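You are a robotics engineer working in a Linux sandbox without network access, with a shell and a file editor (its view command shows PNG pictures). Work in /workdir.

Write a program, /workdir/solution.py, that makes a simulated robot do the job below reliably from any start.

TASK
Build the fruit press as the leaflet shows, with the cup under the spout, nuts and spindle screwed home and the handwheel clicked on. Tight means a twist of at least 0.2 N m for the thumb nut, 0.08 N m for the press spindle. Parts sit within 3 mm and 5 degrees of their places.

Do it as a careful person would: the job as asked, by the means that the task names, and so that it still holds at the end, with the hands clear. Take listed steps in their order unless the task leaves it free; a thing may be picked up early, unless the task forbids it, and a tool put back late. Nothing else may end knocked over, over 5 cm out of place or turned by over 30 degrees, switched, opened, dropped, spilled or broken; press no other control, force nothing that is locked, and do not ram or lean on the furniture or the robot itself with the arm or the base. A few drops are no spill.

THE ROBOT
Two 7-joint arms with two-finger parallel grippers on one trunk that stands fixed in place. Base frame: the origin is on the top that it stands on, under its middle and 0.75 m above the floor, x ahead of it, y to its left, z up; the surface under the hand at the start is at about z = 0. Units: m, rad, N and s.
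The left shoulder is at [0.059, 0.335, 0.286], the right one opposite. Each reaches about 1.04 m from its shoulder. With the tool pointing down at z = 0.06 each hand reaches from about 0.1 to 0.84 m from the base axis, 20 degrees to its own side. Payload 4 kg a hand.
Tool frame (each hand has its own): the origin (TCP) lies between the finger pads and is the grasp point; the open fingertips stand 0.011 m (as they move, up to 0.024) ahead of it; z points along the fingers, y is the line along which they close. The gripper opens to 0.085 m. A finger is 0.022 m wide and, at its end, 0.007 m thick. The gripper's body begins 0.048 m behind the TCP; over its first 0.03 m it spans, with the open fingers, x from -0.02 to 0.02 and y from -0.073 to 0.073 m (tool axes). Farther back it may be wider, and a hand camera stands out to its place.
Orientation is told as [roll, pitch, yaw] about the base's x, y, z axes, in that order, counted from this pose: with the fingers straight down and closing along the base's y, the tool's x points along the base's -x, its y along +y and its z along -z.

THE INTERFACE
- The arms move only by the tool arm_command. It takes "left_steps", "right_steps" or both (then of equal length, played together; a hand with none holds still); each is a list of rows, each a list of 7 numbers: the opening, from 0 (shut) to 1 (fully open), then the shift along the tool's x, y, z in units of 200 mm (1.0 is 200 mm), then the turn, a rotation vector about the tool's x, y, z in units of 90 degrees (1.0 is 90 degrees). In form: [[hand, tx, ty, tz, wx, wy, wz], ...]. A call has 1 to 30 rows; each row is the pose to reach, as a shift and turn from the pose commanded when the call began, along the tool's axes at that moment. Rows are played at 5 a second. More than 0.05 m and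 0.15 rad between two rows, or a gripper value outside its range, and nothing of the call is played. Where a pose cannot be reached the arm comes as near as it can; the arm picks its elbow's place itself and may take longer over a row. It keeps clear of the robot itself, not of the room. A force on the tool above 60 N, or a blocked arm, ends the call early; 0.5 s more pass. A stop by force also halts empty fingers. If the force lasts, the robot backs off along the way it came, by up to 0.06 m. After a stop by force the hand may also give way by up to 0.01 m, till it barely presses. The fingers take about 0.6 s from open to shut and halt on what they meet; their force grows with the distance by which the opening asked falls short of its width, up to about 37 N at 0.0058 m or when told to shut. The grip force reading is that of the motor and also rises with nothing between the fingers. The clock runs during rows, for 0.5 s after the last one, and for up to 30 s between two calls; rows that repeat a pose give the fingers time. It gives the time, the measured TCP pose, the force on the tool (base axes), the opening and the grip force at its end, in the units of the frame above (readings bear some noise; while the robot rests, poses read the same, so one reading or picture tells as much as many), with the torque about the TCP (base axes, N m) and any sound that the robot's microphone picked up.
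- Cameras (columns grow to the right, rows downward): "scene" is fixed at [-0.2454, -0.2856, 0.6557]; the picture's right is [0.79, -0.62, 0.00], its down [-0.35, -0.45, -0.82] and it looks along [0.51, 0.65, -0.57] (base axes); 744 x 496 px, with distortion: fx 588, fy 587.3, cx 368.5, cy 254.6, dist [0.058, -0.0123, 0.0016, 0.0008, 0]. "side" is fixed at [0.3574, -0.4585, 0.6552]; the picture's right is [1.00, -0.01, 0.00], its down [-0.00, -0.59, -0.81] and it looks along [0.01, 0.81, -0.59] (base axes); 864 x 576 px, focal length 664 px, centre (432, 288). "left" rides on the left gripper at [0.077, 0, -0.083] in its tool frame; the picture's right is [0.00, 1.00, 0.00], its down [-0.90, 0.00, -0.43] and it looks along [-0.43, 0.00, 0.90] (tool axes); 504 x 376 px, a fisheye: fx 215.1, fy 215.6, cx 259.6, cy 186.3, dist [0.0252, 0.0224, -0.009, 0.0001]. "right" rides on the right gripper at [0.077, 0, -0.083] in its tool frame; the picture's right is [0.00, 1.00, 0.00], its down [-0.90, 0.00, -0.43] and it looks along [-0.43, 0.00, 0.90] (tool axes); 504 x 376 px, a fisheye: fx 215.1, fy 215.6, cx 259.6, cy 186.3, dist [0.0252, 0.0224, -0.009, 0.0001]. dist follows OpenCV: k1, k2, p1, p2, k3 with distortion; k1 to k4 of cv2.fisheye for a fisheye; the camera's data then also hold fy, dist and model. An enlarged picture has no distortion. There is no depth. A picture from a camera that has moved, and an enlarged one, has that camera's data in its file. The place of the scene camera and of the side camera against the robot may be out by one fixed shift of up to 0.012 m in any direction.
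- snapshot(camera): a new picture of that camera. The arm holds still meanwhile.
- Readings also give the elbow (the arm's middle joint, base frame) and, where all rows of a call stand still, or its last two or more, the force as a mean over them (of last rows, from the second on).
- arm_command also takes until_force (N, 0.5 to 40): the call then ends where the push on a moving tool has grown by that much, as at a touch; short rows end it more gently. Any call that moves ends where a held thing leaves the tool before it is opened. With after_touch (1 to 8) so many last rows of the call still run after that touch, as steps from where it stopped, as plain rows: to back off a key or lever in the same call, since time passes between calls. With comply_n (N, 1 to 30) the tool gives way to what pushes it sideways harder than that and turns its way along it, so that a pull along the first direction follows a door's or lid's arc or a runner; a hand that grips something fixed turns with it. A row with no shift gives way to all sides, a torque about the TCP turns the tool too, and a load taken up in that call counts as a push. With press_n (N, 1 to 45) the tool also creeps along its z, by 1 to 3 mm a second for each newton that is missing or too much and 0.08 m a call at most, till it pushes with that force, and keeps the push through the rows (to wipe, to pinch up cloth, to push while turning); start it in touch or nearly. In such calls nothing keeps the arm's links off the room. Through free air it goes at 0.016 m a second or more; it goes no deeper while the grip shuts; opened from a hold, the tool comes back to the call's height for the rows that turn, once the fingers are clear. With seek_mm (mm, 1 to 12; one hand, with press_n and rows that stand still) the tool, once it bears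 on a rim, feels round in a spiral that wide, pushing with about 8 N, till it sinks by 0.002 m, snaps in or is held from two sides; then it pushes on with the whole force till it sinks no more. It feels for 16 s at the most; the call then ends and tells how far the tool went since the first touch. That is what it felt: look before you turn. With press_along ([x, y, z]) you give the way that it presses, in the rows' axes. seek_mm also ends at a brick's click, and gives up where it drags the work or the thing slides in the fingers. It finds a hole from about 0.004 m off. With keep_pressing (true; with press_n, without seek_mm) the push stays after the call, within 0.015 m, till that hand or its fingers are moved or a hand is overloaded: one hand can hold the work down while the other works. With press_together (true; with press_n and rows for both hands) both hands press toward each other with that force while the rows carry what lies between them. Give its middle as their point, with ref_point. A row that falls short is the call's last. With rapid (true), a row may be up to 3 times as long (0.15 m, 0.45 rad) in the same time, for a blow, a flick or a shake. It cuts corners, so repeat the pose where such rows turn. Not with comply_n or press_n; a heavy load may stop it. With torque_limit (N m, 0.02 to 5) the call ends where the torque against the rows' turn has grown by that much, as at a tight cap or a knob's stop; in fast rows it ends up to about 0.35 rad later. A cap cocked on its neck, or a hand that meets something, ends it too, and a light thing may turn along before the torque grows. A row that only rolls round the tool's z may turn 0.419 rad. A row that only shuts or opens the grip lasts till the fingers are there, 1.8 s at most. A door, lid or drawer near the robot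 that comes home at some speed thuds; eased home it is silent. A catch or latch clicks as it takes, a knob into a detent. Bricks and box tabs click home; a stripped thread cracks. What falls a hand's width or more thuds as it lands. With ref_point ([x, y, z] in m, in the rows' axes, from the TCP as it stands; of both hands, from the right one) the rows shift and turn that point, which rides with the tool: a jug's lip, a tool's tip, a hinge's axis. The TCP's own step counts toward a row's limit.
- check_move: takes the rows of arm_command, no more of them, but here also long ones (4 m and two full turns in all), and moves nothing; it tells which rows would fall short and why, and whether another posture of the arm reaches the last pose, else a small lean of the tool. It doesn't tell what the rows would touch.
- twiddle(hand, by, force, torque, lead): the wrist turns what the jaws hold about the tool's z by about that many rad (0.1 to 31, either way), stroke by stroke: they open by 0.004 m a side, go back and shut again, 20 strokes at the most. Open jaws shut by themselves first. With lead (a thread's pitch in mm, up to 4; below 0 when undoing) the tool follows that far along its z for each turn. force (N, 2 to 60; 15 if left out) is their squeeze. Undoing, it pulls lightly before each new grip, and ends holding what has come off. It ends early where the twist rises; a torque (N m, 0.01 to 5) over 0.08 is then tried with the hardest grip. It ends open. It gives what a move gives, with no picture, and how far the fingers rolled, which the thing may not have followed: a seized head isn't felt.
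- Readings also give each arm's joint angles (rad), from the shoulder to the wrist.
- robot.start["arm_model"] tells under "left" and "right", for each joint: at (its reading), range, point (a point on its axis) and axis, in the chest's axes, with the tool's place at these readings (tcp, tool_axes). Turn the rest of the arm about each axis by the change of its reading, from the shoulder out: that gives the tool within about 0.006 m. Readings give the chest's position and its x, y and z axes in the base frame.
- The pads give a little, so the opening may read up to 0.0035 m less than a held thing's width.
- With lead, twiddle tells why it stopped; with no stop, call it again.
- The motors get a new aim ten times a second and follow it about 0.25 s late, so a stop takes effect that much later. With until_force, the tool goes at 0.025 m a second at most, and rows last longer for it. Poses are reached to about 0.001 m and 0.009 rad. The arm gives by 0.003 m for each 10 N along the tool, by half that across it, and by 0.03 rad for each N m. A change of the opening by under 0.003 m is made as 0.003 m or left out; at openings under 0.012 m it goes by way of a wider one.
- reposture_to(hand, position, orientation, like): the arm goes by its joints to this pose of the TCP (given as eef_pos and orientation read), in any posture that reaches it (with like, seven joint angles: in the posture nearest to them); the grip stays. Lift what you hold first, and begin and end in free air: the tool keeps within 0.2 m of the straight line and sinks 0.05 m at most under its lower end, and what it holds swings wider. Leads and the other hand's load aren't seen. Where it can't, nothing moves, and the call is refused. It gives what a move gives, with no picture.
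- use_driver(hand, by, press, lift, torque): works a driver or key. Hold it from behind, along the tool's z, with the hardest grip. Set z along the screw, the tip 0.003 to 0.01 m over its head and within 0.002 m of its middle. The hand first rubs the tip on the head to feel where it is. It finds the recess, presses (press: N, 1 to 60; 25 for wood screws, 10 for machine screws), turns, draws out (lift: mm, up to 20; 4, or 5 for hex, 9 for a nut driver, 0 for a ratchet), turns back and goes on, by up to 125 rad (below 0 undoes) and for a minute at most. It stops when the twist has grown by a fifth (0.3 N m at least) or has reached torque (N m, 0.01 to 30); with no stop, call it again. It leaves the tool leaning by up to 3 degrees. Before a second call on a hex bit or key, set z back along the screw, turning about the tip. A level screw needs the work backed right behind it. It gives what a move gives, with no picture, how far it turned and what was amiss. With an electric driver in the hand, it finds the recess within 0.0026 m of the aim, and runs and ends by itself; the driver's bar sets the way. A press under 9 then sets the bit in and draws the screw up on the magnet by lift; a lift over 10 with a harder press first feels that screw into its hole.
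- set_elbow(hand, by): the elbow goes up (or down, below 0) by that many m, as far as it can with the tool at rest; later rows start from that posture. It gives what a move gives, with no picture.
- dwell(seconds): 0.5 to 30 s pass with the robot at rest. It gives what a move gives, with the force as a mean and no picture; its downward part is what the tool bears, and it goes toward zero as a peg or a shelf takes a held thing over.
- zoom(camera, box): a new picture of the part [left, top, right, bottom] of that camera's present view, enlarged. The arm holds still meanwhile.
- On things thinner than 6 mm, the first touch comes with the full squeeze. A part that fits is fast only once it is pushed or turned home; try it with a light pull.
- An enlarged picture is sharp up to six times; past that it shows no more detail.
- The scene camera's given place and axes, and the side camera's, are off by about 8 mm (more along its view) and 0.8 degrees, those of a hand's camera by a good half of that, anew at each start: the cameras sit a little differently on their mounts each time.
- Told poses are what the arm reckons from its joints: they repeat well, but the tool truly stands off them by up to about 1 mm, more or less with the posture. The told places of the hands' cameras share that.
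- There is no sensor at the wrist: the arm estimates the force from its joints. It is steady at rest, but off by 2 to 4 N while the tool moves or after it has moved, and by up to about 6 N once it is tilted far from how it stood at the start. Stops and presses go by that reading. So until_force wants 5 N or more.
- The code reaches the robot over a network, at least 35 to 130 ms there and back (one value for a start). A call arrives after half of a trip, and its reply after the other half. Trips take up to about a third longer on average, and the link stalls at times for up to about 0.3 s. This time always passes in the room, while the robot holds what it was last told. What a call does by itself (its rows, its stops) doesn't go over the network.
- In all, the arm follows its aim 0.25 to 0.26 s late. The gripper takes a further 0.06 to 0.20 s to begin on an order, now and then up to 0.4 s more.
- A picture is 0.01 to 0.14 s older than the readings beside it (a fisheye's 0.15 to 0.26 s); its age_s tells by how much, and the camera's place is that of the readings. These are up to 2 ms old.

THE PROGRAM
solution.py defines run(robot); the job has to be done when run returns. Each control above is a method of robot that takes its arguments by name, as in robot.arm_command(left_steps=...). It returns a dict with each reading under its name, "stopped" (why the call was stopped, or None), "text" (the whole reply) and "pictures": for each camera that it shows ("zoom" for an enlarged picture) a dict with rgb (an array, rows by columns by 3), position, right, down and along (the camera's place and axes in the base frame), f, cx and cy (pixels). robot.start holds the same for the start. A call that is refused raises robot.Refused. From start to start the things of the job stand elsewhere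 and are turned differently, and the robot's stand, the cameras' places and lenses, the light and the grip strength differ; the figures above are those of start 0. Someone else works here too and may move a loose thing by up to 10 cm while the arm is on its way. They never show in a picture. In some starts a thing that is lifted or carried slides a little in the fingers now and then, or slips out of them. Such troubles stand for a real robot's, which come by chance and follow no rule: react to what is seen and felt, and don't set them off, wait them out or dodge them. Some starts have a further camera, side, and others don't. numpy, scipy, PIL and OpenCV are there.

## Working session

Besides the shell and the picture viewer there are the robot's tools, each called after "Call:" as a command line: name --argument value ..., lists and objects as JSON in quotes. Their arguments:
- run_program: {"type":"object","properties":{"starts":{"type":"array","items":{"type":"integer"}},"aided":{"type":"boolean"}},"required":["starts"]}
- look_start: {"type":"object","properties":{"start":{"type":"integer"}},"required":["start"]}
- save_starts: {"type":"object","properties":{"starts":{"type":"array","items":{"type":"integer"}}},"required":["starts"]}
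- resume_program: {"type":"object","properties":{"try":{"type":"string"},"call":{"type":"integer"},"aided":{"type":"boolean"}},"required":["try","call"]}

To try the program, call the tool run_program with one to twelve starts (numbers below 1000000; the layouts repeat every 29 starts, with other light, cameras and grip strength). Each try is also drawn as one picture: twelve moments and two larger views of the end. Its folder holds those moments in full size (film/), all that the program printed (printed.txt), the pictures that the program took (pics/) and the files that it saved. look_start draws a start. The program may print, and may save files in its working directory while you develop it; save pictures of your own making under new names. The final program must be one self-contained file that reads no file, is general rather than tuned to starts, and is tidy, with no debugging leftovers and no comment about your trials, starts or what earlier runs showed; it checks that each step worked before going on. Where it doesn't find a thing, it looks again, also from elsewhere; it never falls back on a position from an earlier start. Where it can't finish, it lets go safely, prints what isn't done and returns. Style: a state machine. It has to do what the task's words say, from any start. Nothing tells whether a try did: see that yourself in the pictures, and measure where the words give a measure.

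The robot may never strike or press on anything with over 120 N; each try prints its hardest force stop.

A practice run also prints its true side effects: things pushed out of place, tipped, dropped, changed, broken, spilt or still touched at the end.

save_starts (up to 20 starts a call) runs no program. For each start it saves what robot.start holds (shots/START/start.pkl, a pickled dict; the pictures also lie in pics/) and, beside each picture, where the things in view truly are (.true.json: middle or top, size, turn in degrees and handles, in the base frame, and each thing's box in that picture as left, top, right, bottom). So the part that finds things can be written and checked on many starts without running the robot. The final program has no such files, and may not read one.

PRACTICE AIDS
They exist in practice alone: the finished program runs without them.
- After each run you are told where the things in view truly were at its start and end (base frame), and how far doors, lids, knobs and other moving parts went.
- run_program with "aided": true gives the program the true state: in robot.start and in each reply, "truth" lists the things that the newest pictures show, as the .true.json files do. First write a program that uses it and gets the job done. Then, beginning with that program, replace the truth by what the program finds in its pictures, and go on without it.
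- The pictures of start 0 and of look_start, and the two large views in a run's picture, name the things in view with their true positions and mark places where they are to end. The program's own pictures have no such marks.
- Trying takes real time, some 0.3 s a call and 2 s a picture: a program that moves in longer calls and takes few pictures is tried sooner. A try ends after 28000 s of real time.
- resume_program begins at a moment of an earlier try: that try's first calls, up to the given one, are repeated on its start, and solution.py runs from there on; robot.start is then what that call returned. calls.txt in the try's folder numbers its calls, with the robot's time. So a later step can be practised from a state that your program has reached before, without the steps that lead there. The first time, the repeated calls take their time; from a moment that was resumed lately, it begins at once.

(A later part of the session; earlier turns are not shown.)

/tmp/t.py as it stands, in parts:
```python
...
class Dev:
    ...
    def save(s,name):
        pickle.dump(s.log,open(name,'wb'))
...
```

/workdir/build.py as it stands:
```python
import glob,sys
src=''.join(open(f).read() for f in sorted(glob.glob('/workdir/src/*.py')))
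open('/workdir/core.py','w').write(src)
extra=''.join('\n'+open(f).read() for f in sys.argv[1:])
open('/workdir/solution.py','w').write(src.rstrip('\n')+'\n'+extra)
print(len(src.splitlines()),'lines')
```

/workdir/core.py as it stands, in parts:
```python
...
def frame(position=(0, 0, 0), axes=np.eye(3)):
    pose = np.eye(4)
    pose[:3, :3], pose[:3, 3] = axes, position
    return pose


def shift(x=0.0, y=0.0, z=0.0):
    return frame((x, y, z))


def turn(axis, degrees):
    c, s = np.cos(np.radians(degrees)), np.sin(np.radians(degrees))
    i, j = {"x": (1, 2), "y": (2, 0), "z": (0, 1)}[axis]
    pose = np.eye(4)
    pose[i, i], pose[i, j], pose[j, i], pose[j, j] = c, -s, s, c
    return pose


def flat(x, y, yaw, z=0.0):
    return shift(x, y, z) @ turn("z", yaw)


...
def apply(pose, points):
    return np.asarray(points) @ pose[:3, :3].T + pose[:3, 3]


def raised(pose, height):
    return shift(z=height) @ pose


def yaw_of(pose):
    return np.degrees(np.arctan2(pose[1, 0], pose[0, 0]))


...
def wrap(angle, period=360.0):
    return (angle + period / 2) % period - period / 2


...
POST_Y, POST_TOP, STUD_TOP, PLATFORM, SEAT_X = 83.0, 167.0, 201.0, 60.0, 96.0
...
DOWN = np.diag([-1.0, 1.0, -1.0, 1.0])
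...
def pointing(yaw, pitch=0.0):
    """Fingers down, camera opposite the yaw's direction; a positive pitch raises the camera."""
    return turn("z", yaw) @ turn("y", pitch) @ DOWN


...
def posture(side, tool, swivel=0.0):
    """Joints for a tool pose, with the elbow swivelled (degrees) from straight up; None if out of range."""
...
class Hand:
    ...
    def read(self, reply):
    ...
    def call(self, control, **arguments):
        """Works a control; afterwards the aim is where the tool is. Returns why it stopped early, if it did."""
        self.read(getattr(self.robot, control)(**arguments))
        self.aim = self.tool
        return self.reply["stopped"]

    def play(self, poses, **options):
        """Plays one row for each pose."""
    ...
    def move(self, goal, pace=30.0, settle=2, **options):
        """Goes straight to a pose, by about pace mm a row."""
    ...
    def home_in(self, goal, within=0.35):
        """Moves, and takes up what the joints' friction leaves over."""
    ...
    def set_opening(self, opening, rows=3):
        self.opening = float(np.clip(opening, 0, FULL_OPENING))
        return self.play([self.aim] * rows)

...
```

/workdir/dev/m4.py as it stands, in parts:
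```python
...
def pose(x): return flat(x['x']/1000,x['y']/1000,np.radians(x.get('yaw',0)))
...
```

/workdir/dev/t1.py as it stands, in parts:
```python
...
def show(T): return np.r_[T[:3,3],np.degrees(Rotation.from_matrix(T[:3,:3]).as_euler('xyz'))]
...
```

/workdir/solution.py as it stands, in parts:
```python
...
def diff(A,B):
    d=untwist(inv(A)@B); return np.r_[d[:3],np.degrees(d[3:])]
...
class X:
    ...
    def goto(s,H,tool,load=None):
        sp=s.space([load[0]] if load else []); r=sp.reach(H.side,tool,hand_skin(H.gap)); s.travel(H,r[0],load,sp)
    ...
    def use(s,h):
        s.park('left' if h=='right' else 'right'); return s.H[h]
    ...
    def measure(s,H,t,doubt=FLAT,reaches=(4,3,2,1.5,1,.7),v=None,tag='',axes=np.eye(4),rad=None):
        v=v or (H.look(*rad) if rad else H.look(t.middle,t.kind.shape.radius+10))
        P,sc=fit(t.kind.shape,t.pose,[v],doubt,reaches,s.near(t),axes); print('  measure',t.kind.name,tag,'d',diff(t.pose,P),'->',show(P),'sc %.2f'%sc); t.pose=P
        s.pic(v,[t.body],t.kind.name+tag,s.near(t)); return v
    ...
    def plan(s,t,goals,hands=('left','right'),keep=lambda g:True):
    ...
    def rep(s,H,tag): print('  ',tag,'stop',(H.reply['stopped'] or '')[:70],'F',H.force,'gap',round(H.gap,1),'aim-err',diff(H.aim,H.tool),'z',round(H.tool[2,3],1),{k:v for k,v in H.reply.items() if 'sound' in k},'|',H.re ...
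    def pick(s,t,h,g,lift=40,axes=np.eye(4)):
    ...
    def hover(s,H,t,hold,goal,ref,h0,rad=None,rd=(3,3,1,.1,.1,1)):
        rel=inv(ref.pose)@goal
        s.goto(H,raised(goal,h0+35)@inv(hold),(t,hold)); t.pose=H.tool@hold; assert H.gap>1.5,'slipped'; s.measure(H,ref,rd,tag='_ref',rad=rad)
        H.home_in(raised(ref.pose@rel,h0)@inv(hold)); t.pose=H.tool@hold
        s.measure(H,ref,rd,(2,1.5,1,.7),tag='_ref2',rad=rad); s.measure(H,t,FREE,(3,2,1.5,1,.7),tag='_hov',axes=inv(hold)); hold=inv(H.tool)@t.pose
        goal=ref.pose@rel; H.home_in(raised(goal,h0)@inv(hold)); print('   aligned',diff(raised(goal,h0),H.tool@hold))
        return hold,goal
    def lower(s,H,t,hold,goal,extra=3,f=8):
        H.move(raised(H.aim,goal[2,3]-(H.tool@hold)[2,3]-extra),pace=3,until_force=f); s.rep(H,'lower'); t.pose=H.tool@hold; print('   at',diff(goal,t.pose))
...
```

```bash
cd /workdir && cut -c1-600 runs/018_start34/printed.txt
```

```text
TW the twist at the wrist rose to the torque asked for |  | fingers rolled: 0.035 strokes: 2 stopped: the twist at the wrist rose to the torque asked for
   dz 0.3 dt 12 40.300000000000004 [-2.3 -0.3  0.3] [441.8   -9.   206.6    0.11  -0.23  75.  ] [ 0.43  0.62 -0.5   1.41  0.31  1.2   0.86] ['left_mean force', 'right_mean force', 'fingers rolled', 'strokes']
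  measure nut _tw d [-0.13 -0.08 -0.3   0.05 -0.07  0.  ] -> [441.71  -9.44 181.43   0.07  -0.05 -86.92] sc 0.88
  measure yoke y d [ 0.41  0.28 -0.79 -0.17 -0.74 -0.16] -> [436.82  72.76 163.93  -0.36  -0.76 -86.97] sc 0.89
plan nut left cost 11.0 pitch 12 w 27.6 room 25.434319073323756 6.0 4.9s
  travel left 50 1 plan 0.1s dq 0.06
  measure nut _far d [-0.55  1.15 -0.06  0.    0.    0.  ] -> [163.17  40.97  -0.06   0.     0.    15.  ] sc 0.93
  measure nut _near d [-0.19 -0.12 -0.03  0.    0.    0.  ] -> [163.03  40.81  -0.09   0.     0.    15.  ] sc 0.91
   down stop  F [-0.8  2.7  1.5] gap 43.7 aim-err [-0.08  0.05  0.5  -0.18  0.13  0.1 ] z 27.2 {} | 
   shut stop  F [-0.7  2.5  2.1] gap 27.5 aim-err [-0.13 -0.07  0.38 -0.18  0.13  0.1 ] z 27.3 {} | 
   lift stop  F [-0.7  1.7  1.1] gap 27.5 aim-err [-0.   -0.12  0.82 -0.18  0.13  0.1 ] z 66.9 {} | 
  measure nut _held d [ 1.02  0.16 -1.08 -0.39 -2.36  0.04] -> [163.77  41.12  38.42  -0.39  -2.36  15.05] sc 0.86
   in hand [ 1.06 -0.33 -0.43 -0.66 -2.34  0.44]
  travel left 50 1 plan 0.1s dq 0.01
  measure yoke _ref d [-0.33  0.31  0.1  -0.    0.    0.01] -> [437.11  73.11 164.03  -0.36  -0.76 -86.96] sc 0.90
  measure yoke _ref2 d [-0.   -0.02  0.08  0.    0.    0.  ] -> [437.09  73.11 164.1   -0.36  -0.76 -86.95] sc 0.95
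  measure nut _hov d [ 0.29 -0.01 -0.35 -0.04 -0.58 -0.  ] -> [432.84 156.99 207.06   0.26   0.15  93.03] sc 0.90
   aligned [-0.14  0.15  0.08 -0.04 -0.15 -0.04]
   lower stop stopped in row 9 (left hand): the force on the tool changed by as much F [-1.1  1.8  2. ] gap 27.5 aim-err [ 0. -0.  0. -0. -0.  0.] z 216.4 {} | 
   at [ 0.63 -0.19  8.8  -0.15 -0.15 -0.12]
SAVED s_low t 996.6
[ 0.2   0.29 -0.02  1.86 -0.32  0.95  1.48]
TW the arm was blocked (upper arm on something outside); the commanded pose is now the measured one |  |  1.0]] hardest press of base, trunk or arm so far: 52 N stops so far: 1 stopped: the arm was blocked (upper arm on something outside); the commanded pose is now the measured one fingers rolled: 2.269 strokes: 2
   dz 0.8 dt 9 27.900000000000002 [-0.3  1.2  1.1] [432.7  160.9  217.2   -9.63  -9.91 -42.8 ] [-0.58  0.62 -1.28  1.84  0.47  0.99  3.07] ['the left upper arm leant on something, up to 58 N', 'hardest press of base, trunk or arm so far', 'stops so far', 'fingers rolled', 'strokes']
  measure nut _tw d [-0.32  0.37  0.88 -0.09 -0.17  0.  ] -> [432.62 156.63 188.68   0.11   0.44  92.93] sc 0.86
TW the arm was blocked (upper arm on something outside); the commanded pose is now the measured one |  |  1.0]] hardest press of base, trunk or arm so far: 57 N stops so far: 2 stopped: the arm was blocked (upper arm on something outside); the commanded pose is now the measured one fingers rolled: 2.862 strokes: 2
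   dz 2.9 dt 17 27.3 [-0.8  2.   0.3] [432.   160.7  220.1   -6.82 -10.31 -46.98] [-0.58  0.62 -1.32  1.84  0.54  1.01  3.07] ['the left upper arm leant on something, up to 59 N', 'hardest press of base, trunk or arm so far', 'stops so far', 'fingers rolled', 'strokes']
  measure nut _tw d [-0.06  0.09 -0.26 -0.04 -0.1   0.  ] -> [432.54 156.56 188.42   0.08   0.33  92.93] sc 0.84
  measure yoke y d [ 1.89 -0.63  0.03 -0.76  0.8   0.05] -> [436.56  71.19 164.16  -1.12   0.04 -86.92] sc 1.00
SAVED end t 1023.6
```

```bash
cd /workdir && cat runs/018_start34/calls.txt | sed -n '468,480p'; cat > x1.py <<'EOF'
HOLD=(423,-264)
def tw(s,H,t,by,lead,torque,**k):
    z=H.tool[2,3]; t0=H.reply['time_s']; q=H.joints; y0=yaw_of(H.tool@DOWN)
    H.call('twiddle',hand=H.side,by=by,lead=lead,torque=torque,**k); x=H.reply['text']
    print('TW by',by,'q7',q[6].round(2),'->',H.joints[6].round(2),'q3',q[2].round(2),H.joints[2].round(2),'dyaw %.2f'%np.radians(wrap(y0-yaw_of(H.tool@DOWN))),x.split('chest axes')[1][54:].replace('\n',' '),'dz %.1f'%(H.tool[2,3]-z),'dt %.1f'%(H.reply['time_s']-t0),show(H.tool@DOWN))
def run(robot):
    s=X(robot,'/workdir/runs/017_start34/end.pkl'); T=s.T; s.keys=set(robot.start)
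    try:
        S=T['stand']; Y=T['yoke']; H=s.H['left']; t=T['nut0']
        t=T['wheel']; h='right'; g=t.kind.grips[0]; H=s.use(h); H.set_opening(70)
        s.goto(H,raised(t.pose@g.tool,80)); s.measure(H,t,(8,8,1,.1,.1,.01),(8,6,4,3,2,1.5,1,.7))
        for q7,by in ((0,.5),(0,1.5),(0,2.5),(0,4),(1.5,2.5),(1.5,4),(1.5,6.3),(2.3,4),(2.3,6.3),(-1,2.5),(.8,6.3),(.8,9)):
            base=t.pose@g.tool; best=min((abs(j[6]-q7),a) for a in range(0,360,3) for j in [posture(h,base@turn('z',a))] if j is not None)[1]
            tool=base@turn('z',best); H.set_opening(70); H.move(raised(H.aim,80-H.aim[2,3]+tool[2,3])); s.goto(H,raised(tool,80)); H.move(tool,pace=10)
            tw(s,H,t,by,.01,.3)
    finally: s.save('end')
EOF
python3 build.py x0.py x1.py
```

```text
468 936.8 s twiddle
469 936.8 s zoom
470 938.0 s arm_command
471 949.7 s twiddle
472 949.8 s zoom
473 951.3 s arm_command
474 951.4 s zoom
475 957.6 s arm_command
476 958.9 s arm_command
477 961.4 s reposture_to
478 963.8 s reposture_to
479 965.0 s arm_command
480 965.0 s zoom
839 lines
```

Call:
resume_program --try "018_start34" --call 474 --aided true

```text
start 34: the program ran to its end; ended at 1327 s after 85 calls; force stops 0; side effects: none; picture: runs/019_start34/film.png
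truly, at the start (base frame, m): press stand middle [0.407, 0.072, 0.101], turned -87.0 degrees; juice cup middle [0.194, 0.294, 0.02], turned -131.0 degrees; juice pan middle [0.447, 0.364, 0.012], turned 140.0 degrees; oak stave middle [0.262, -0.158, 0.047], turned -95.0 degrees; oak stave middle [0.256, -0.23, 0.047], turned -95.0 degrees; oak stave middle [0.302, -0.162, 0.047], turned -95.0 degrees; oak stave middle [0.296, -0.233, 0.047], turned -95.0 degrees; oak stave middle [0.342, -0.165, 0.047], turned -95.0 degrees; oak stave middle [0.336, -0.237, 0.047], turned -95.0 degrees; basket hoop middle [0.158, 0.15, 0.008], turned -81.0 degrees; press plunger middle [0.447, -0.131, 0.039], turned -91.0 degrees; press yoke middle [0.154, -0.106, 0.01], turned -109.0 degrees; thumb nut middle [0.164, 0.04, 0.008], turned -141.0 degrees; thumb nut middle [0.269, 0.036, 0.008], turned 114.0 degrees; press spindle middle [0.493, -0.244, 0.014], turned -35.0 degrees; handwheel middle [0.56, -0.362, 0.009], turned 116.0 degrees
truly, at the end (base frame, m): press stand middle [0.408, 0.072, 0.101], turned -87.0 degrees; juice cup middle [0.342, 0.07, 0.033], turned -69.0 degrees; juice pan middle [0.426, 0.073, 0.072], turned -86.0 degrees; oak stave middle [0.441, 0.035, 0.099], turned 4.0 degrees; oak stave middle [0.402, 0.092, 0.099], turned 63.0 degrees; oak stave middle [0.436, 0.114, 0.099], turned -176.0 degrees; oak stave middle [0.475, 0.056, 0.099], turned -117.0 degrees; oak stave middle [0.406, 0.052, 0.099], turned -56.0 degrees; oak stave middle [0.472, 0.096, 0.099], turned -57.0 degrees; basket hoop middle [0.438, 0.074, 0.129], turned 33.0 degrees; press plunger middle [0.439, 0.074, 0.115], turned 153.0 degrees; press yoke middle [0.437, 0.073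, 0.176], turned 93.0 degrees; thumb nut middle [0.164, 0.04, 0.008], turned -141.0 degrees; thumb nut middle [0.442, -0.009, 0.19], turned 3.0 degrees; press spindle middle [0.493, -0.244, 0.014], turned -35.0 degrees; handwheel middle [0.559, -0.362, 0.009], turned 163.0 degrees
  travel left 0 1 plan 0.4s dq 0.0
  travel right 0 1 plan 0.1s dq 0.01
  measure handwheel  d [ 0.21 -0.15  0.03  0.   -0.    0.  ] -> [ 560.21 -362.15    0.03    0.     -0.     -0.  ] sc 0.63
  travel right 0 1 plan 0.1s dq 0.01
TW by 0.5 q7 0.0 -> -0.37 q3 -0.01 0.12 dyaw 0.49 fingers rolled: 0.506 strokes: 1 dz 0.2 dt 5.7 [ 560.3  -362.1    23.5     0.11   -0.17  148.57]
  travel right 0 1 plan 0.0s dq 0.01
TW by 1.5 q7 0.02 -> -1.11 q3 0.01 0.41 dyaw 1.50 fingers rolled: 1.501 strokes: 2 dz 0.1 dt 7.4 [ 560.2  -362.6    23.3     0.      0.11   91.1 ]
  travel right 0 1 plan 0.1s dq 0.01
TW by 2.5 q7 0.02 -> -1.91 q3 0.0 0.65 dyaw 2.50 fingers rolled: 2.496 strokes: 2 dz 0.1 dt 8.6 [ 558.7  -361.8    23.6     0.     -0.11   33.86]
  travel right 0 1 plan 0.1s dq 0.01
TW by 4 q7 0.02 -> -0.61 q3 0.0 0.22 dyaw 0.84 fingers rolled: 3.997 strokes: 3 dz 0.5 dt 19.6 [ 559.8  -361.8    23.5    -0.11    0.11  129.09]
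  travel right 0 1 plan 0.1s dq 0.01
TW by 2.5 q7 1.48 -> -0.58 q3 0.0 0.47 dyaw 2.50 fingers rolled: 2.496 strokes: 2 dz 0.0 dt 8.6 [ 558.9  -363.     22.9    -0.11   -0.11  117.86]
  travel right 0 1 plan 0.1s dq 0.01
TW by 4 q7 1.48 -> -1.87 q3 0.0 0.77 dyaw -2.28 fingers rolled: 3.997 strokes: 2 dz 0.0 dt 10.6 [ 558.8  -360.     23.1    -0.17   -0.     31.68]
  travel right 0 1 plan 0.1s dq 0.01
TW by 6.3 q7 1.47 -> -1.13 q3 0.0 0.61 dyaw -3.13 fingers rolled: 6.301 strokes: 3 dz 0.4 dt 22.3 [ 559.7  -362.4    23.4     0.17   -0.23   79.98]
  travel right 0 1 plan 0.1s dq 0.01
TW by 4 q7 2.34 -> -1.11 q3 0.02 0.66 dyaw -2.28 fingers rolled: 3.997 strokes: 2 dz 0.0 dt 10.3 [ 558.7 -360.7   23.2    0.     0.    79.7]
  travel right 0 1 plan 0.1s dq 0.02
TW by 6.3 q7 2.34 -> -0.35 q3 0.03 0.54 dyaw -3.13 fingers rolled: 6.301 strokes: 3 dz 0.3 dt 22.6 [ 560.3  -362.7    23.3    -0.11   -0.29  127.88]
  travel right 0 1 plan 0.0s dq 0.02
TW by 2.5 q7 -0.96 -> -2.83 q3 0.02 0.77 dyaw 2.50 fingers rolled: 2.496 strokes: 2 dz -0.1 dt 8.5 [ 560.6  -362.     22.9    -0.23   -0.11  -23.2 ]
  travel right 0 1 plan 0.1s dq 0.03
TW by 6.3 q7 0.79 -> -1.76 q3 -0.01 0.69 dyaw -3.12 fingers rolled: 6.301 strokes: 3 dz 0.9 dt 22.6 [ 558.7  -361.2    23.7     0.29   -0.11   41.08]
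  travel right 0 1 plan 0.1s dq 0.01
TW by 9 q7 0.79 -> -1.4 q3 -0.01 0.57 dyaw 2.72 fingers rolled: 9.006 strokes: 4 dz 0.5 dt 35.4 [ 558.8  -362.6    24.     -0.52   -0.29   66.29]
SAVED end t 1327.1
```

```bash
cd /workdir && grep -v travel runs/019_start34/printed.txt | cut -c1-600 
```

```text
  measure handwheel  d [ 0.21 -0.15  0.03  0.   -0.    0.  ] -> [ 560.21 -362.15    0.03    0.     -0.     -0.  ] sc 0.63
TW by 0.5 q7 0.0 -> -0.37 q3 -0.01 0.12 dyaw 0.49 fingers rolled: 0.506 strokes: 1 dz 0.2 dt 5.7 [ 560.3  -362.1    23.5     0.11   -0.17  148.57]
TW by 1.5 q7 0.02 -> -1.11 q3 0.01 0.41 dyaw 1.50 fingers rolled: 1.501 strokes: 2 dz 0.1 dt 7.4 [ 560.2  -362.6    23.3     0.      0.11   91.1 ]
TW by 2.5 q7 0.02 -> -1.91 q3 0.0 0.65 dyaw 2.50 fingers rolled: 2.496 strokes: 2 dz 0.1 dt 8.6 [ 558.7  -361.8    23.6     0.     -0.11   33.86]
TW by 4 q7 0.02 -> -0.61 q3 0.0 0.22 dyaw 0.84 fingers rolled: 3.997 strokes: 3 dz 0.5 dt 19.6 [ 559.8  -361.8    23.5    -0.11    0.11  129.09]
TW by 2.5 q7 1.48 -> -0.58 q3 0.0 0.47 dyaw 2.50 fingers rolled: 2.496 strokes: 2 dz 0.0 dt 8.6 [ 558.9  -363.     22.9    -0.11   -0.11  117.86]
TW by 4 q7 1.48 -> -1.87 q3 0.0 0.77 dyaw -2.28 fingers rolled: 3.997 strokes: 2 dz 0.0 dt 10.6 [ 558.8  -360.     23.1    -0.17   -0.     31.68]
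TW by 6.3 q7 1.47 -> -1.13 q3 0.0 0.61 dyaw -3.13 fingers rolled: 6.301 strokes: 3 dz 0.4 dt 22.3 [ 559.7  -362.4    23.4     0.17   -0.23   79.98]
TW by 4 q7 2.34 -> -1.11 q3 0.02 0.66 dyaw -2.28 fingers rolled: 3.997 strokes: 2 dz 0.0 dt 10.3 [ 558.7 -360.7   23.2    0.     0.    79.7]
TW by 6.3 q7 2.34 -> -0.35 q3 0.03 0.54 dyaw -3.13 fingers rolled: 6.301 strokes: 3 dz 0.3 dt 22.6 [ 560.3  -362.7    23.3    -0.11   -0.29  127.88]
TW by 2.5 q7 -0.96 -> -2.83 q3 0.02 0.77 dyaw 2.50 fingers rolled: 2.496 strokes: 2 dz -0.1 dt 8.5 [ 560.6  -362.     22.9    -0.23   -0.11  -23.2 ]
TW by 6.3 q7 0.79 -> -1.76 q3 -0.01 0.69 dyaw -3.12 fingers rolled: 6.301 strokes: 3 dz 0.9 dt 22.6 [ 558.7  -361.2    23.7     0.29   -0.11   41.08]
TW by 9 q7 0.79 -> -1.4 q3 -0.01 0.57 dyaw 2.72 fingers rolled: 9.006 strokes: 4 dz 0.5 dt 35.4 [ 558.8  -362.6    24.     -0.52   -0.29   66.29]
SAVED end t 1327.1
```

```bash
cd /workdir
cat > x1.py <<'EOF'
HOLD=(423,-264)
def screw(s,H,t,lead,torque,opening,n=40):
    base=frame(H.tool[:3,3],pointing(yaw_of(H.tool@DOWN))[:3,:3]); base[:2,3]=t.pose[:2,3]; by=np.pi/2; drop=H.tool[2,3]-t.pose[2,3]
    for k in range(n):
        z=H.tool[2,3]; t0=H.reply['time_s']
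        st=H.call('twiddle',hand=H.side,by=by,lead=lead,torque=torque); x=H.reply['text']; H.opening=opening
        print('TW',k,st,'|',x.split('chest axes')[1][54:].replace('\n',' '),'dz %.1f'%(H.tool[2,3]-z),'dt %.0f'%(H.reply['time_s']-t0),H.gap,H.force,show(H.tool@DOWN),H.joints)
        if k%2==0 or st: s.measure(H,t,(1,1,5,1,1,.01),(4,3,2,1.5,1,.7),tag='_tw')
        base[2,3]=H.tool[2,3] if k%2 else t.pose[2,3]+drop
        if st: break
        H.play([base@turn('z',a) for a in np.linspace(90,-90,9)[1:]]+[base@turn('z',-90)]); by=np.pi
        print('    back',H.reply['stopped'],diff(H.aim,H.tool),H.joints)
    H.move(raised(H.aim,50))
def neutral(h,g,goal,t):
    return min((abs(j[6]),a,goal@turn('z',a)) for a in range(0,360,15) for j in [posture(h,goal@turn('z',a)@g.tool)] if j is not None)[2]
def run(robot):
    s=X(robot,'/workdir/runs/017_start34/end.pkl'); T=s.T; s.keys=set(robot.start)
    try:
        S=T['stand']; Y=T['yoke']; H=s.H['left']; T['nut0'].pose[2,3]=181.4
        t=T['nut1']; goal=Y.pose@shift(-POST_Y,0,16)
        h,g,goal=s.plan(t,[goal],keep=lambda g:g.pitch==0); H,hold=s.pick(t,h,g,40); goal=neutral(h,g,goal,t)
        hold,goal=s.hover(H,t,hold,goal,Y,28,rad=(apply(goal,(0,0,0)),70))
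        s.lower(H,t,hold,goal,3)
        screw(s,H,t,1.25,.3,40)
        s.measure(H,Y,FREE,tag='y'); s.save('s_nuts')
        t=T['spindle']; goal=Y.pose@shift(0,0,20-26)
        h,g,goal=s.plan(t,[goal],keep=lambda g:g.pitch!=0); H,hold=s.pick(t,h,g,40)
        hold,goal=s.hover(H,t,hold,goal,Y,36,rad=(apply(goal,(0,0,30)),60))
        s.lower(H,t,hold,goal,3); s.save('s_low')
        H.set_opening(g.opening); s.rep(H,'open'); H.move(H.aim@shift(z=-40),pace=10); s.measure(H,t,(2,2,2,5,5,.01),(3,2,1.5,1,.7),tag='_end')
    finally: s.save('end')
EOF
python3 build.py x0.py x1.py
```

```text
839 lines
```

Call:
resume_program --try "018_start34" --call 474 --aided true

```text
start 34: the program ran to its end; ended at 1229 s after 102 calls; force stops 0; side effects: none; picture: runs/020_start34/film.png
truly, at the start (base frame, m): press stand middle [0.407, 0.072, 0.101], turned -87.0 degrees; juice cup middle [0.194, 0.294, 0.02], turned -131.0 degrees; juice pan middle [0.447, 0.364, 0.012], turned 140.0 degrees; oak stave middle [0.262, -0.158, 0.047], turned -95.0 degrees; oak stave middle [0.256, -0.23, 0.047], turned -95.0 degrees; oak stave middle [0.302, -0.162, 0.047], turned -95.0 degrees; oak stave middle [0.296, -0.233, 0.047], turned -95.0 degrees; oak stave middle [0.342, -0.165, 0.047], turned -95.0 degrees; oak stave middle [0.336, -0.237, 0.047], turned -95.0 degrees; basket hoop middle [0.158, 0.15, 0.008], turned -81.0 degrees; press plunger middle [0.447, -0.131, 0.039], turned -91.0 degrees; press yoke middle [0.154, -0.106, 0.01], turned -109.0 degrees; thumb nut middle [0.164, 0.04, 0.008], turned -141.0 degrees; thumb nut middle [0.269, 0.036, 0.008], turned 114.0 degrees; press spindle middle [0.493, -0.244, 0.014], turned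 -35.0 degrees; handwheel middle [0.56, -0.362, 0.009], turned 116.0 degrees
truly, at the end (base frame, m): press stand middle [0.407, 0.072, 0.101], turned -87.0 degrees; juice cup middle [0.342, 0.07, 0.033], turned -69.0 degrees; juice pan middle [0.426, 0.073, 0.072], turned -86.0 degrees; oak stave middle [0.441, 0.035, 0.099], turned 4.0 degrees; oak stave middle [0.402, 0.092, 0.099], turned 63.0 degrees; oak stave middle [0.435, 0.114, 0.099], turned -176.0 degrees; oak stave middle [0.474, 0.056, 0.099], turned -117.0 degrees; oak stave middle [0.406, 0.052, 0.099], turned -56.0 degrees; oak stave middle [0.472, 0.096, 0.099], turned -57.0 degrees; basket hoop middle [0.438, 0.074, 0.129], turned 33.0 degrees; press plunger middle [0.439, 0.074, 0.115], turned 153.0 degrees; press yoke middle [0.437, 0.073, 0.176], turned 93.0 degrees; thumb nut middle [0.433, 0.156, 0.19], turned -54.0 degrees; thumb nut middle [0.442, -0.009, 0.19], turned 3.0 degrees; press spindle middle [0.437, 0.073, 0.199], turned 96.0 degrees; handwheel middle [0.56, -0.362, 0.009], turned 116.0 degrees
2 -0.8  0.4] [432.7  156.6  208.9   -0.17   0.   138.03] [ 0.89  0.81 -0.05  0.95  0.04  1.38 -1.67]
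    back None [-0.52 -0.14  0.3  -0.11  0.   -0.07] [ 0.57  0.98 -0.99  0.93  0.77  1.53  1.1 ]
TW 12 the twist at the wrist rose to the torque asked for | fingers rolled: 1.658 strokes: 3 stopped: the twist at the wrist rose to the torque asked for dz -0.1 dt 16 40.300000000000004 [1.1 0.6 0.5] [ 432.8   156.3   208.5    -0.11    0.   -100.9 ] [ 0.65  0.9  -0.71  0.93  0.54  1.46  0.18]
  measure nut _tw d [-0.04 -0.08 -1.42 -0.02 -0.05  0.  ] -> [ 432.85  156.31  181.81    0.14    0.12 -131.99] sc 0.88
  measure yoke y d [0.15 0.56 0.29 1.21 0.17 0.34] -> [437.37  72.15 165.09   1.01   0.14 -86.63] sc 0.82
SAVED s_nuts t 1173.8
plan spindle left cost 29.7 pitch -60 w 28 room -0.4 6.0 3.8s
  travel right 0 1 plan 0.3s dq 0.01
  travel left 0 1 plan 0.1s dq 0.09
  measure spindle _far d [-0.05  0.19  1.54 -1.1   0.   -0.  ] -> [ 514.56 -259.33   14.05  179.66   90.    -34.25] sc 0.61
  measure spindle _near d [ 0.01  0.57  0.18  1.25 -0.   -0.  ] -> [ 514.1  -259.7    14.04 -178.82   90.    -33.97] sc 0.62
   down stop  F [-1.6  0.5  2.6] gap 44.3 aim-err [-0.16 -0.38  0.3   0.09 -0.19  0.04] z 29.3 {} | 
   shut stop  F [-2.1  0.7  2. ] gap 27.9 aim-err [-0.14 -0.43  0.43  0.09 -0.19  0.04] z 29.2 {} | 
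   lift stop  F [ 0.1 -0.1  1.4] gap 27.9 aim-err [ 0.32 -0.61  0.12  0.09 -0.19  0.04] z 69.7 {} | 
  measure spindle _held d [ 0.38  0.08 -0.1   0.16 -0.12  0.08] -> [ 514.44 -259.83   54.16   35.95   89.86 -179.38] sc 0.80
   in hand [-0.5   0.06 -0.33  0.14 -0.03  0.13]
  travel left 50 1 plan 0.2s dq 0.01
  measure yoke _ref d [ 0.22 -0.17  0.3  -0.   -0.   -0.39] -> [437.22  71.92 165.39   1.01   0.15 -87.02] sc 0.76
  measure yoke _ref2 d [ 0.05  0.11  0.02 -0.   -0.    0.02] -> [437.33  71.88 165.41   1.01   0.15 -87.  ] sc 0.84
  measure spindle _hov d [-0.06  0.15 -0.01  0.01 -0.01  0.04] -> [437.45  71.88 195.9    1.16   0.13 -86.9 ] sc 0.82
   aligned [-0.24  0.33 -0.25 -0.4  -0.29  0.14]
   lower stop stopped in row 11 (left hand): the force on the tool changed by as muc F [-1.6  2.   3.1] gap 27.9 aim-err [-0.  0.  0. -0.  0.  0.] z 214.6 {} | 
   at [-0.67  0.17 12.23 -0.66 -0.58  0.09]
SAVED s_low t 1225.7
   open stop  F [-1.5  1.9  3.1] gap 43.7 aim-err [-0.13 -0.1   0.03 -0.3   0.45  0.49] z 214.7 {} | 
  measure spindle _end d [ 0.18 -0.33  0.76 -0.83  1.62 -0.  ] -> [437.04  72.35 172.4   -0.49   1.19 -86.92] sc 0.84
SAVED end t 1229.2
```

```bash
cd /workdir && grep -v travel runs/020_start34/printed.txt | cut -c1-330 
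```

```text
plan nut right cost 1.5 pitch 0 w 27.6 room 26.17105408425346 11.0 0.9s
  measure nut _far d [ 0.71  0.23 -0.03  0.    0.    0.  ] -> [163.45  40.5   -0.03   0.     0.   120.  ] sc 0.92
  measure nut _near d [-0.36  0.21  0.03  0.    0.   -0.  ] -> [163.45  40.08   0.01   0.     0.   120.  ] sc 0.92
   down stop  F [ 1.  -0.4  1.3] gap 44.1 aim-err [-0.15 -0.02  0.21 -0.    0.11  0.13] z 26.5 {} | 
   shut stop  F [ 1.  -0.4  1.4] gap 27.5 aim-err [-0.15 -0.02  0.11 -0.    0.11  0.13] z 26.6 {} | 
   lift stop  F [ 0.4 -1.2  0.2] gap 27.5 aim-err [-0.3   0.24  0.1   0.06  0.11  0.13] z 66.6 {} | 
  measure nut _held d [0.02 0.45 0.25 1.1  0.42 0.  ] -> [162.77  39.88  40.26   1.04   0.42 120.  ] sc 0.82
   in hand [0.24 0.29 0.14 1.33 0.31 0.03]
  measure yoke _ref d [ 1.17  0.66  0.06 -0.   -0.   -0.12] -> [437.25  72.02 164.79  -0.2   -0.02 -86.93] sc 0.90
  measure yoke _ref2 d [-0.27 -0.43  0.01  0.   -0.   -0.04] -> [436.81  72.27 164.8   -0.2   -0.02 -86.97] sc 0.86
  measure nut _hov d [ 0.24  0.09 -0.11  0.32 -0.29 -0.  ] -> [ 432.95  155.1   208.75    0.38    0.07 -132.28] sc 0.84
   aligned [ 0.18  0.03 -0.61 -0.24 -0.12  0.1 ]
   lower stop stopped in row 11 (right hand): the force on the tool changed by as mu F [1.7 0.8 1.2] gap 27.5 aim-err [ 0.  0.  0. -0.  0. -0.] z 215.2 {} | 
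   at [-1.15 -0.5   7.99  0.05  0.28 -0.02]
TW 0 None | fingers rolled: 1.571 strokes: 2 dz -0.7 dt 7 40.300000000000004 [ 1.5 -0.5  1.4] [433.9  155.6  214.5    0.23  -2.01 138.03] [ 1.    0.81  0.24  0.94 -0.21  1.41 -1.52]
  measure nut _tw d [ 0.01  0.07  0.44 -0.01  0.02  0.  ] -> [ 432.95  156.3   189.19   -0.09    0.15 -131.99] sc 0.86
    back None [ 0.2  -0.39 -0.66 -0.   -0.11 -0.41] [ 0.58  0.98 -1.    0.91  0.77  1.56  1.11]
TW 1 None | fingers rolled: 3.142 strokes: 2 dz -1.0 dt 9 40.7 [ 0.5 -1.2  1.2] [432.9  156.5  215.3    0.     0.   138.43] [ 0.91  0.81 -0.01  0.94  0.01  1.4  -1.64]
    back None [ 0.12 -0.32  0.3  -0.    0.11  0.1 ] [ 0.56  1.   -1.07  0.92  0.83  1.58  1.08]
TW 2 None | fingers rolled: 3.142 strokes: 2 dz -0.4 dt 9 40.300000000000004 [ 2.1 -0.9  1.7] [432.9  156.2  214.6    0.11   0.   137.8 ] [ 0.9   0.81 -0.04  0.94  0.03  1.4  -1.67]
  measure nut _tw d [ 0.02  0.06 -1.21  0.01 -0.01 -0.  ] -> [ 432.98  156.25  187.98   -0.08    0.14 -131.99] sc 0.87
    back None [-0.31 -0.06  0.13 -0.29 -0.23 -0.01] [ 0.58  0.97 -0.97  0.92  0.75  1.54  1.11]
TW 3 None | fingers rolled: 3.142 strokes: 2 dz -0.6 dt 9 40.300000000000004 [ 0.4 -0.6  0.3] [432.2  157.   213.7    0.     0.11 138.14] [ 0.92  0.81  0.    0.94  0.    1.4  -1.65]
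    back None [-0.47  0.21  0.1  -0.34 -0.06 -0.13] [ 0.56  0.99 -1.03  0.92  0.81  1.56  1.09]
TW 4 None | fingers rolled: 3.142 strokes: 2 dz 0.7 dt 9 40.7 [ 1.4  0.  -0.2] [432.3  157.   214.3    0.     0.   137.97] [ 0.91  0.81 -0.02  0.94  0.02  1.4  -1.66]
  measure nut _tw d [-0.14 -0.03 -0.92  0.08 -0.02 -0.  ] -> [ 433.06  156.37  187.06    0.      0.12 -131.99] sc 0.86
    back None [ 0.24  0.11  0.91 -0.4  -0.12  0.27] [ 0.56  1.01 -1.09  0.93  0.85  1.57  1.06]
TW 5 None | fingers rolled: 3.142 strokes: 2 dz -0.1 dt 9 40.300000000000004 [ 1.9 -0.3  0.4] [433.1  156.4  212.5    0.11   0.   137.8 ] [ 0.88  0.81 -0.08  0.94  0.06  1.4  -1.68]
    back None [-0.12  0.3   0.3  -0.29  0.   -0.18] [ 0.57  0.97 -0.98  0.93  0.76  1.54  1.11]
TW 6 None | fingers rolled: 3.142 strokes: 2 dz -0.4 dt 9 40.300000000000004 [1.1 0.  0.1] [432.7  156.8  211.8   -0.06   0.11 137.91] [ 0.92  0.81  0.    0.95  0.    1.39 -1.65]
  measure nut _tw d [ 0.09  0.08 -1.5   0.03  0.   -0.  ] -> [ 433.06  156.26  185.56    0.04    0.12 -131.99] sc 0.86
    back None [-0.41  0.43 -0.19 -0.23  0.12 -0.3 ] [ 0.56  0.99 -1.04  0.92  0.81  1.56  1.09]
TW 7 None | fingers rolled: 3.142 strokes: 2 dz -0.5 dt 9 40.300000000000004 [ 1.6 -0.5  0.8] [432.2  157.1  211.7    0.     0.   137.91] [ 0.9   0.81 -0.03  0.94  0.02  1.39 -1.66]
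    back None [-0.22 -0.41 -0.3  -0.23  0.11 -0.13] [ 0.55  1.01 -1.09  0.93  0.85  1.57  1.07]
TW 8 None | fingers rolled: 3.142 strokes: 2 dz -0.6 dt 9 40.7 [ 0.6  0.1 -0.1] [432.4  156.5  211.4   -0.11   0.   137.91] [ 0.89  0.81 -0.05  0.95  0.04  1.39 -1.67]
  measure nut _tw d [ 0.18 -0.08 -1.04  0.08  0.02 -0.  ] -> [ 432.88  156.17  184.53    0.12    0.15 -131.99] sc 0.90
    back None [-0.27  0.44  0.27 -0.17  0.   -0.13] [ 0.57  0.98 -0.99  0.93  0.77  1.54  1.1 ]
TW 9 None | fingers rolled: 3.142 strokes: 2 dz -0.1 dt 9 40.300000000000004 [ 0.5 -0.8 -0.2] [432.3  157.1  210.6    0.11   0.   138.31] [ 0.91  0.81 -0.01  0.94  0.01  1.39 -1.65]
    back None [-0.05  0.38  0.4  -0.29  0.11  0.22] [ 0.56  1.   -1.04  0.93  0.81  1.55  1.08]
TW 10 None | fingers rolled: 3.142 strokes: 2 dz 0.1 dt 9 40.300000000000004 [ 0.8 -1.4  0. ] [432.9  156.4  210.3    0.     0.11 137.91] [ 0.9   0.81 -0.03  0.94  0.03  1.39 -1.66]
  measure nut _tw d [-0.03 -0.04 -1.29  0.04  0.03 -0.  ] -> [ 432.88  156.23  183.23    0.16    0.17 -131.99] sc 0.93
    back None [ 0.32  0.04  0.28 -0.23  0.17 -0.13] [ 0.55  1.02 -1.1   0.93  0.85  1.57  1.07]
TW 11 None | fingers rolled: 3.142 strokes: 2 dz -0.5 dt 9 40.300000000000004 [-0.2 -0.8  0.4] [432.7  156.6  208.9   -0.17   0.   138.03] [ 0.89  0.81 -0.05  0.95  0.04  1.38 -1.67]
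    back None [-0.52 -0.14  0.3  -0.11  0.   -0.07] [ 0.57  0.98 -0.99  0.93  0.77  1.53  1.1 ]
TW 12 the twist at the wrist rose to the torque asked for | fingers rolled: 1.658 strokes: 3 stopped: the twist at the wrist rose to the torque asked for dz -0.1 dt 16 40.300000000000004 [1.1 0.6 0.5] [ 432.8   156.3   208.5    -0.11    0.   -100.9 ] [ 0.65  0.9  -0.71  0.93  0.54  1.46  0.18]
  measure nut _tw d [-0.04 -0.08 -1.42 -0.02 -0.05  0.  ] -> [ 432.85  156.31  181.81    0.14    0.12 -131.99] sc 0.88
  measure yoke y d [0.15 0.56 0.29 1.21 0.17 0.34] -> [437.37  72.15 165.09   1.01   0.14 -86.63] sc 0.82
SAVED s_nuts t 1173.8
plan spindle left cost 29.7 pitch -60 w 28 room -0.4 6.0 3.8s
  measure spindle _far d [-0.05  0.19  1.54 -1.1   0.   -0.  ] -> [ 514.56 -259.33   14.05  179.66   90.    -34.25] sc 0.61
  measure spindle _near d [ 0.01  0.57  0.18  1.25 -0.   -0.  ] -> [ 514.1  -259.7    14.04 -178.82   90.    -33.97] sc 0.62
   down stop  F [-1.6  0.5  2.6] gap 44.3 aim-err [-0.16 -0.38  0.3   0.09 -0.19  0.04] z 29.3 {} | 
   shut stop  F [-2.1  0.7  2. ] gap 27.9 aim-err [-0.14 -0.43  0.43  0.09 -0.19  0.04] z 29.2 {} | 
   lift stop  F [ 0.1 -0.1  1.4] gap 27.9 aim-err [ 0.32 -0.61  0.12  0.09 -0.19  0.04] z 69.7 {} | 
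  measure spindle _held d [ 0.38  0.08 -0.1   0.16 -0.12  0.08] -> [ 514.44 -259.83   54.16   35.95   89.86 -179.38] sc 0.80
   in hand [-0.5   0.06 -0.33  0.14 -0.03  0.13]
  measure yoke _ref d [ 0.22 -0.17  0.3  -0.   -0.   -0.39] -> [437.22  71.92 165.39   1.01   0.15 -87.02] sc 0.76
  measure yoke _ref2 d [ 0.05  0.11  0.02 -0.   -0.    0.02] -> [437.33  71.88 165.41   1.01   0.15 -87.  ] sc 0.84
  measure spindle _hov d [-0.06  0.15 -0.01  0.01 -0.01  0.04] -> [437.45  71.88 195.9    1.16   0.13 -86.9 ] sc 0.82
   aligned [-0.24  0.33 -0.25 -0.4  -0.29  0.14]
   lower stop stopped in row 11 (left hand): the force on the tool changed by as muc F [-1.6  2.   3.1] gap 27.9 aim-err [-0.  0.  0. -0.  0.  0.] z 214.6 {} | 
   at [-0.67  0.17 12.23 -0.66 -0.58  0.09]
SAVED s_low t 1225.7
   open stop  F [-1.5  1.9  3.1] gap 43.7 aim-err [-0.13 -0.1   0.03 -0.3   0.45  0.49] z 214.7 {} | 
  measure spindle _end d [ 0.18 -0.33  0.76 -0.83  1.62 -0.  ] -> [437.04  72.35 172.4   -0.49   1.19 -86.92] sc 0.84
SAVED end t 1229.2
```

```bash
cd /workdir && tail -1 runs/020_start34/calls.txt && python3 - <<'EOF'
s=open('x1.py').read()
i=s.index('def run(robot)')
s=s[:i]+'''def run(robot):
    s=X(robot,'/workdir/runs/020_start34/end.pkl'); T=s.T; s.keys=set(robot.start)
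    try:
        S=T['stand']; Y=T['yoke']; H=s.H['left']; t=T['spindle']; g=t.kind.grips[0]
        Y.pose=flat(437,72.6,-87,165); t.pose=flat(437,72.4,0,172.4)
        t.pose=neutral('left',g,t.pose,t); H.set_opening(g.opening); s.goto(H,raised(t.pose@g.tool,60))
        s.measure(H,Y,(3,3,1,.1,.1,1),tag='y',rad=(Y.middle,110)); s.measure(H,t,(2,2,2,3,3,.01),(3,2,1.5,1,.7),tag='_far')
        H.home_in(raised(frame(t.pose[:3,3],turn('z',yaw_of(t.pose))[:3,:3])@g.tool,25)); s.measure(H,t,(2,2,2,3,3,.01),(3,2,1.5,1,.7),tag='_near')
        H.move(raised(H.aim,-25),pace=5,until_force=12); s.rep(H,'down')
        screw(s,H,t,1.5,.15,40,40)
        s.measure(H,t,FREE,tag='_sp'); s.measure(H,T['plunger'],FREE,tag='_pl'); s.save('s_spindle')
        sp=t; t=T['wheel']; goal=frame(sp.pose[:3,3])@shift(z=41)
        h,g,goal=s.plan(t,[goal],keep=lambda g:g.pitch==0); H,hold=s.pick(t,h,g,40)
        hold,goal=s.hover(H,t,hold,goal,sp,22,rad=(apply(goal,(0,0,0)),60),rd=(3,3,1,.1,.1,.01))
        s.lower(H,t,hold,goal,3); s.save('s_low'); print(H.reply['text'].split('chest axes')[1][54:])
        for f in (10,20,30,38):
            H.play([H.aim]*8,press_n=f); s.rep(H,'press %d'%f); print(H.reply['text'].split('chest axes')[1][54:],[k for k in H.reply if k not in s.keys]); t.pose=H.tool@hold
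            s.measure(H,t,FREE,(3,2,1.5,1,.7),tag='_p'); s.measure(H,Y,(3,3,2,.1,.1,1),tag='y',rad=(Y.middle,110))
    finally: s.save('end')
'''
open('x1.py','w').write(s)
EOF
python3 build.py x0.py x1.py
```

```text
576 1229.3 s zoom
839 lines
```

Call:
resume_program --try "020_start34" --call 576 --aided true

```text
start 34: the program crashed; ended at 1279 s after 22 calls; force stops 0; side effects: none; picture: runs/021_start34/film.png
truly, at the start (base frame, m): press stand middle [0.407, 0.072, 0.101], turned -87.0 degrees; juice cup middle [0.194, 0.294, 0.02], turned -131.0 degrees; juice pan middle [0.447, 0.364, 0.012], turned 140.0 degrees; oak stave middle [0.262, -0.158, 0.047], turned -95.0 degrees; oak stave middle [0.256, -0.23, 0.047], turned -95.0 degrees; oak stave middle [0.302, -0.162, 0.047], turned -95.0 degrees; oak stave middle [0.296, -0.233, 0.047], turned -95.0 degrees; oak stave middle [0.342, -0.165, 0.047], turned -95.0 degrees; oak stave middle [0.336, -0.237, 0.047], turned -95.0 degrees; basket hoop middle [0.158, 0.15, 0.008], turned -81.0 degrees; press plunger middle [0.447, -0.131, 0.039], turned -91.0 degrees; press yoke middle [0.154, -0.106, 0.01], turned -109.0 degrees; thumb nut middle [0.164, 0.04, 0.008], turned -141.0 degrees; thumb nut middle [0.269, 0.036, 0.008], turned 114.0 degrees; press spindle middle [0.493, -0.244, 0.014], turned -35.0 degrees; handwheel middle [0.56, -0.362, 0.009], turned 116.0 degrees
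truly, at the end (base frame, m): press stand middle [0.407, 0.072, 0.101], turned -87.0 degrees; juice cup middle [0.342, 0.07, 0.033], turned -69.0 degrees; juice pan middle [0.426, 0.073, 0.072], turned -86.0 degrees; oak stave middle [0.441, 0.035, 0.099], turned 4.0 degrees; oak stave middle [0.402, 0.092, 0.099], turned 63.0 degrees; oak stave middle [0.435, 0.114, 0.099], turned -176.0 degrees; oak stave middle [0.474, 0.056, 0.099], turned -117.0 degrees; oak stave middle [0.406, 0.052, 0.099], turned -56.0 degrees; oak stave middle [0.472, 0.096, 0.099], turned -57.0 degrees; basket hoop middle [0.438, 0.074, 0.129], turned 33.0 degrees; press plunger middle [0.439, 0.074, 0.115], turned 153.0 degrees; press yoke middle [0.437, 0.073, 0.176], turned 93.0 degrees; thumb nut middle [0.433, 0.156, 0.19], turned -54.0 degrees; thumb nut middle [0.442, -0.009, 0.19], turned 3.0 degrees; press spindle middle [0.437, 0.073, 0.195], turned 6.0 degrees; handwheel middle [0.56, -0.362, 0.009], turned 116.0 degrees
sure yoke y d [-0.1  -0.2  -0.44 -0.    0.    0.14] -> [436.8   72.69 164.56  -0.     0.   -86.86] sc 0.93
  measure spindle _far d [ 0.58  0.05 -0.59  0.14 -0.34  0.  ] -> [436.47  72.65 171.81   0.14  -0.34 150.  ] sc 0.85
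  measure spindle _near d [ 0.21 -0.17 -0.55 -0.    0.12  0.  ] -> [436.37  72.9  171.26   0.14  -0.22 150.  ] sc 0.91
   down stop  F [-0.4  0.7  3.5] gap 43.7 aim-err [ 0.15 -0.46 -0.08  0.17  0.11 -0.18] z 223.4 {} | 
TW 0 None | fingers rolled: 1.571 strokes: 2 dz -0.4 dt 7 41.6 [-1.5  2.5  1.4] [437.    72.9  223.    -0.17   0.    60.1 ] [ 0.28  0.47 -0.47  1.59  0.23  1.14  1.29]
  measure spindle _tw d [-0.38 -0.2  -0.53  0.07 -0.12 -0.  ] -> [436.79  72.88 170.73   0.21  -0.34 150.  ] sc 0.95
    back None [ 0.08 -0.47  0.37 -0.11  0.11  0.04] [ 1.4   0.85  1.53  1.63 -0.85  1.5  -0.85]
TW 1 None | fingers rolled: 3.142 strokes: 2 dz -0.2 dt 9 41.6 [-1.  -0.3  1.7] [436.9   73.3  222.3    0.23   0.    59.99] [ 0.64  0.43  0.07  1.59 -0.03  1.12  1.53]
    back None [-0.37  0.37 -0.1  -0.29  0.17  0.21] [ 1.4   0.86  1.54  1.63 -0.86  1.5  -0.84]
TW 2 None | fingers rolled: 3.142 strokes: 2 dz -1.0 dt 9 41.6 [-1.3  0.8  0.2] [437.4   73.4  221.4   -0.4   -0.11  60.1 ] [ 0.65  0.42  0.08  1.61 -0.03  1.11  1.53]
  measure spindle _tw d [ 0.02 -0.1  -3.19 -0.02  0.08 -0.  ] -> [436.81  72.98 167.53   0.18  -0.26 150.  ] sc 0.92
SAVED end t 1279.2
Traceback (most recent call last):
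  File "solution.py", line 982, in run
    screw(s,H,t,1.5,.15,40,40)
    ~~~~~^^^^^^^^^^^^^^^^^^^^^
  File "solution.py", line 968, in screw
    H.play([base@turn('z',a) for a in np.linspace(90,-90,9)[1:]]+[base@turn('z',-90)]); by=np.pi
    ~~~~~~^^^^^^^^^^^^^^^^^^^^^^^^^^^^^^^^^^^^^^^^^^^^^^^^^^^^^^^^^^^^^^^^^^^^^^^^^^^^
  File "solution.py", line 574, in play
    stopped = self.call("arm_command", **{f"{self.side}_steps": rows}, **options)
  File "solution.py", line 566, in call
    self.read(getattr(self.robot, control)(**arguments))
              ~~~~~~~~~~~~~~~~~~~~~~~~~~~~^^^^^^^^^^^^^
Refused: row 1 steps farther than a row can; nothing moved
```

```bash
cd /workdir && grep -v -e travel -e "back None" runs/021_start34/printed.txt | cut -c1-260 
```

```text
  measure yoke y d [-0.1  -0.2  -0.44 -0.    0.    0.14] -> [436.8   72.69 164.56  -0.     0.   -86.86] sc 0.93
  measure spindle _far d [ 0.58  0.05 -0.59  0.14 -0.34  0.  ] -> [436.47  72.65 171.81   0.14  -0.34 150.  ] sc 0.85
  measure spindle _near d [ 0.21 -0.17 -0.55 -0.    0.12  0.  ] -> [436.37  72.9  171.26   0.14  -0.22 150.  ] sc 0.91
   down stop  F [-0.4  0.7  3.5] gap 43.7 aim-err [ 0.15 -0.46 -0.08  0.17  0.11 -0.18] z 223.4 {} | 
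TW 0 None | fingers rolled: 1.571 strokes: 2 dz -0.4 dt 7 41.6 [-1.5  2.5  1.4] [437.    72.9  223.    -0.17   0.    60.1 ] [ 0.28  0.47 -0.47  1.59  0.23  1.14  1.29]
  measure spindle _tw d [-0.38 -0.2  -0.53  0.07 -0.12 -0.  ] -> [436.79  72.88 170.73   0.21  -0.34 150.  ] sc 0.95
TW 1 None | fingers rolled: 3.142 strokes: 2 dz -0.2 dt 9 41.6 [-1.  -0.3  1.7] [436.9   73.3  222.3    0.23   0.    59.99] [ 0.64  0.43  0.07  1.59 -0.03  1.12  1.53]
TW 2 None | fingers rolled: 3.142 strokes: 2 dz -1.0 dt 9 41.6 [-1.3  0.8  0.2] [437.4   73.4  221.4   -0.4   -0.11  60.1 ] [ 0.65  0.42  0.08  1.61 -0.03  1.11  1.53]
  measure spindle _tw d [ 0.02 -0.1  -3.19 -0.02  0.08 -0.  ] -> [436.81  72.98 167.53   0.18  -0.26 150.  ] sc 0.92
SAVED end t 1279.2
Traceback (most recent call last):
  File "solution.py", line 982, in run
    screw(s,H,t,1.5,.15,40,40)
    ~~~~~^^^^^^^^^^^^^^^^^^^^^
  File "solution.py", line 968, in screw
    H.play([base@turn('z',a) for a in np.linspace(90,-90,9)[1:]]+[base@turn('z',-90)]); by=np.pi
    ~~~~~~^^^^^^^^^^^^^^^^^^^^^^^^^^^^^^^^^^^^^^^^^^^^^^^^^^^^^^^^^^^^^^^^^^^^^^^^^^^^
  File "solution.py", line 574, in play
    stopped = self.call("arm_command", **{f"{self.side}_steps": rows}, **options)
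  File "solution.py", line 566, in call
    self.read(getattr(self.robot, control)(**arguments))
              ~~~~~~~~~~~~~~~~~~~~~~~~~~~~^^^^^^^^^^^^^
Refused: row 1 steps farther than a row can; nothing moved
```

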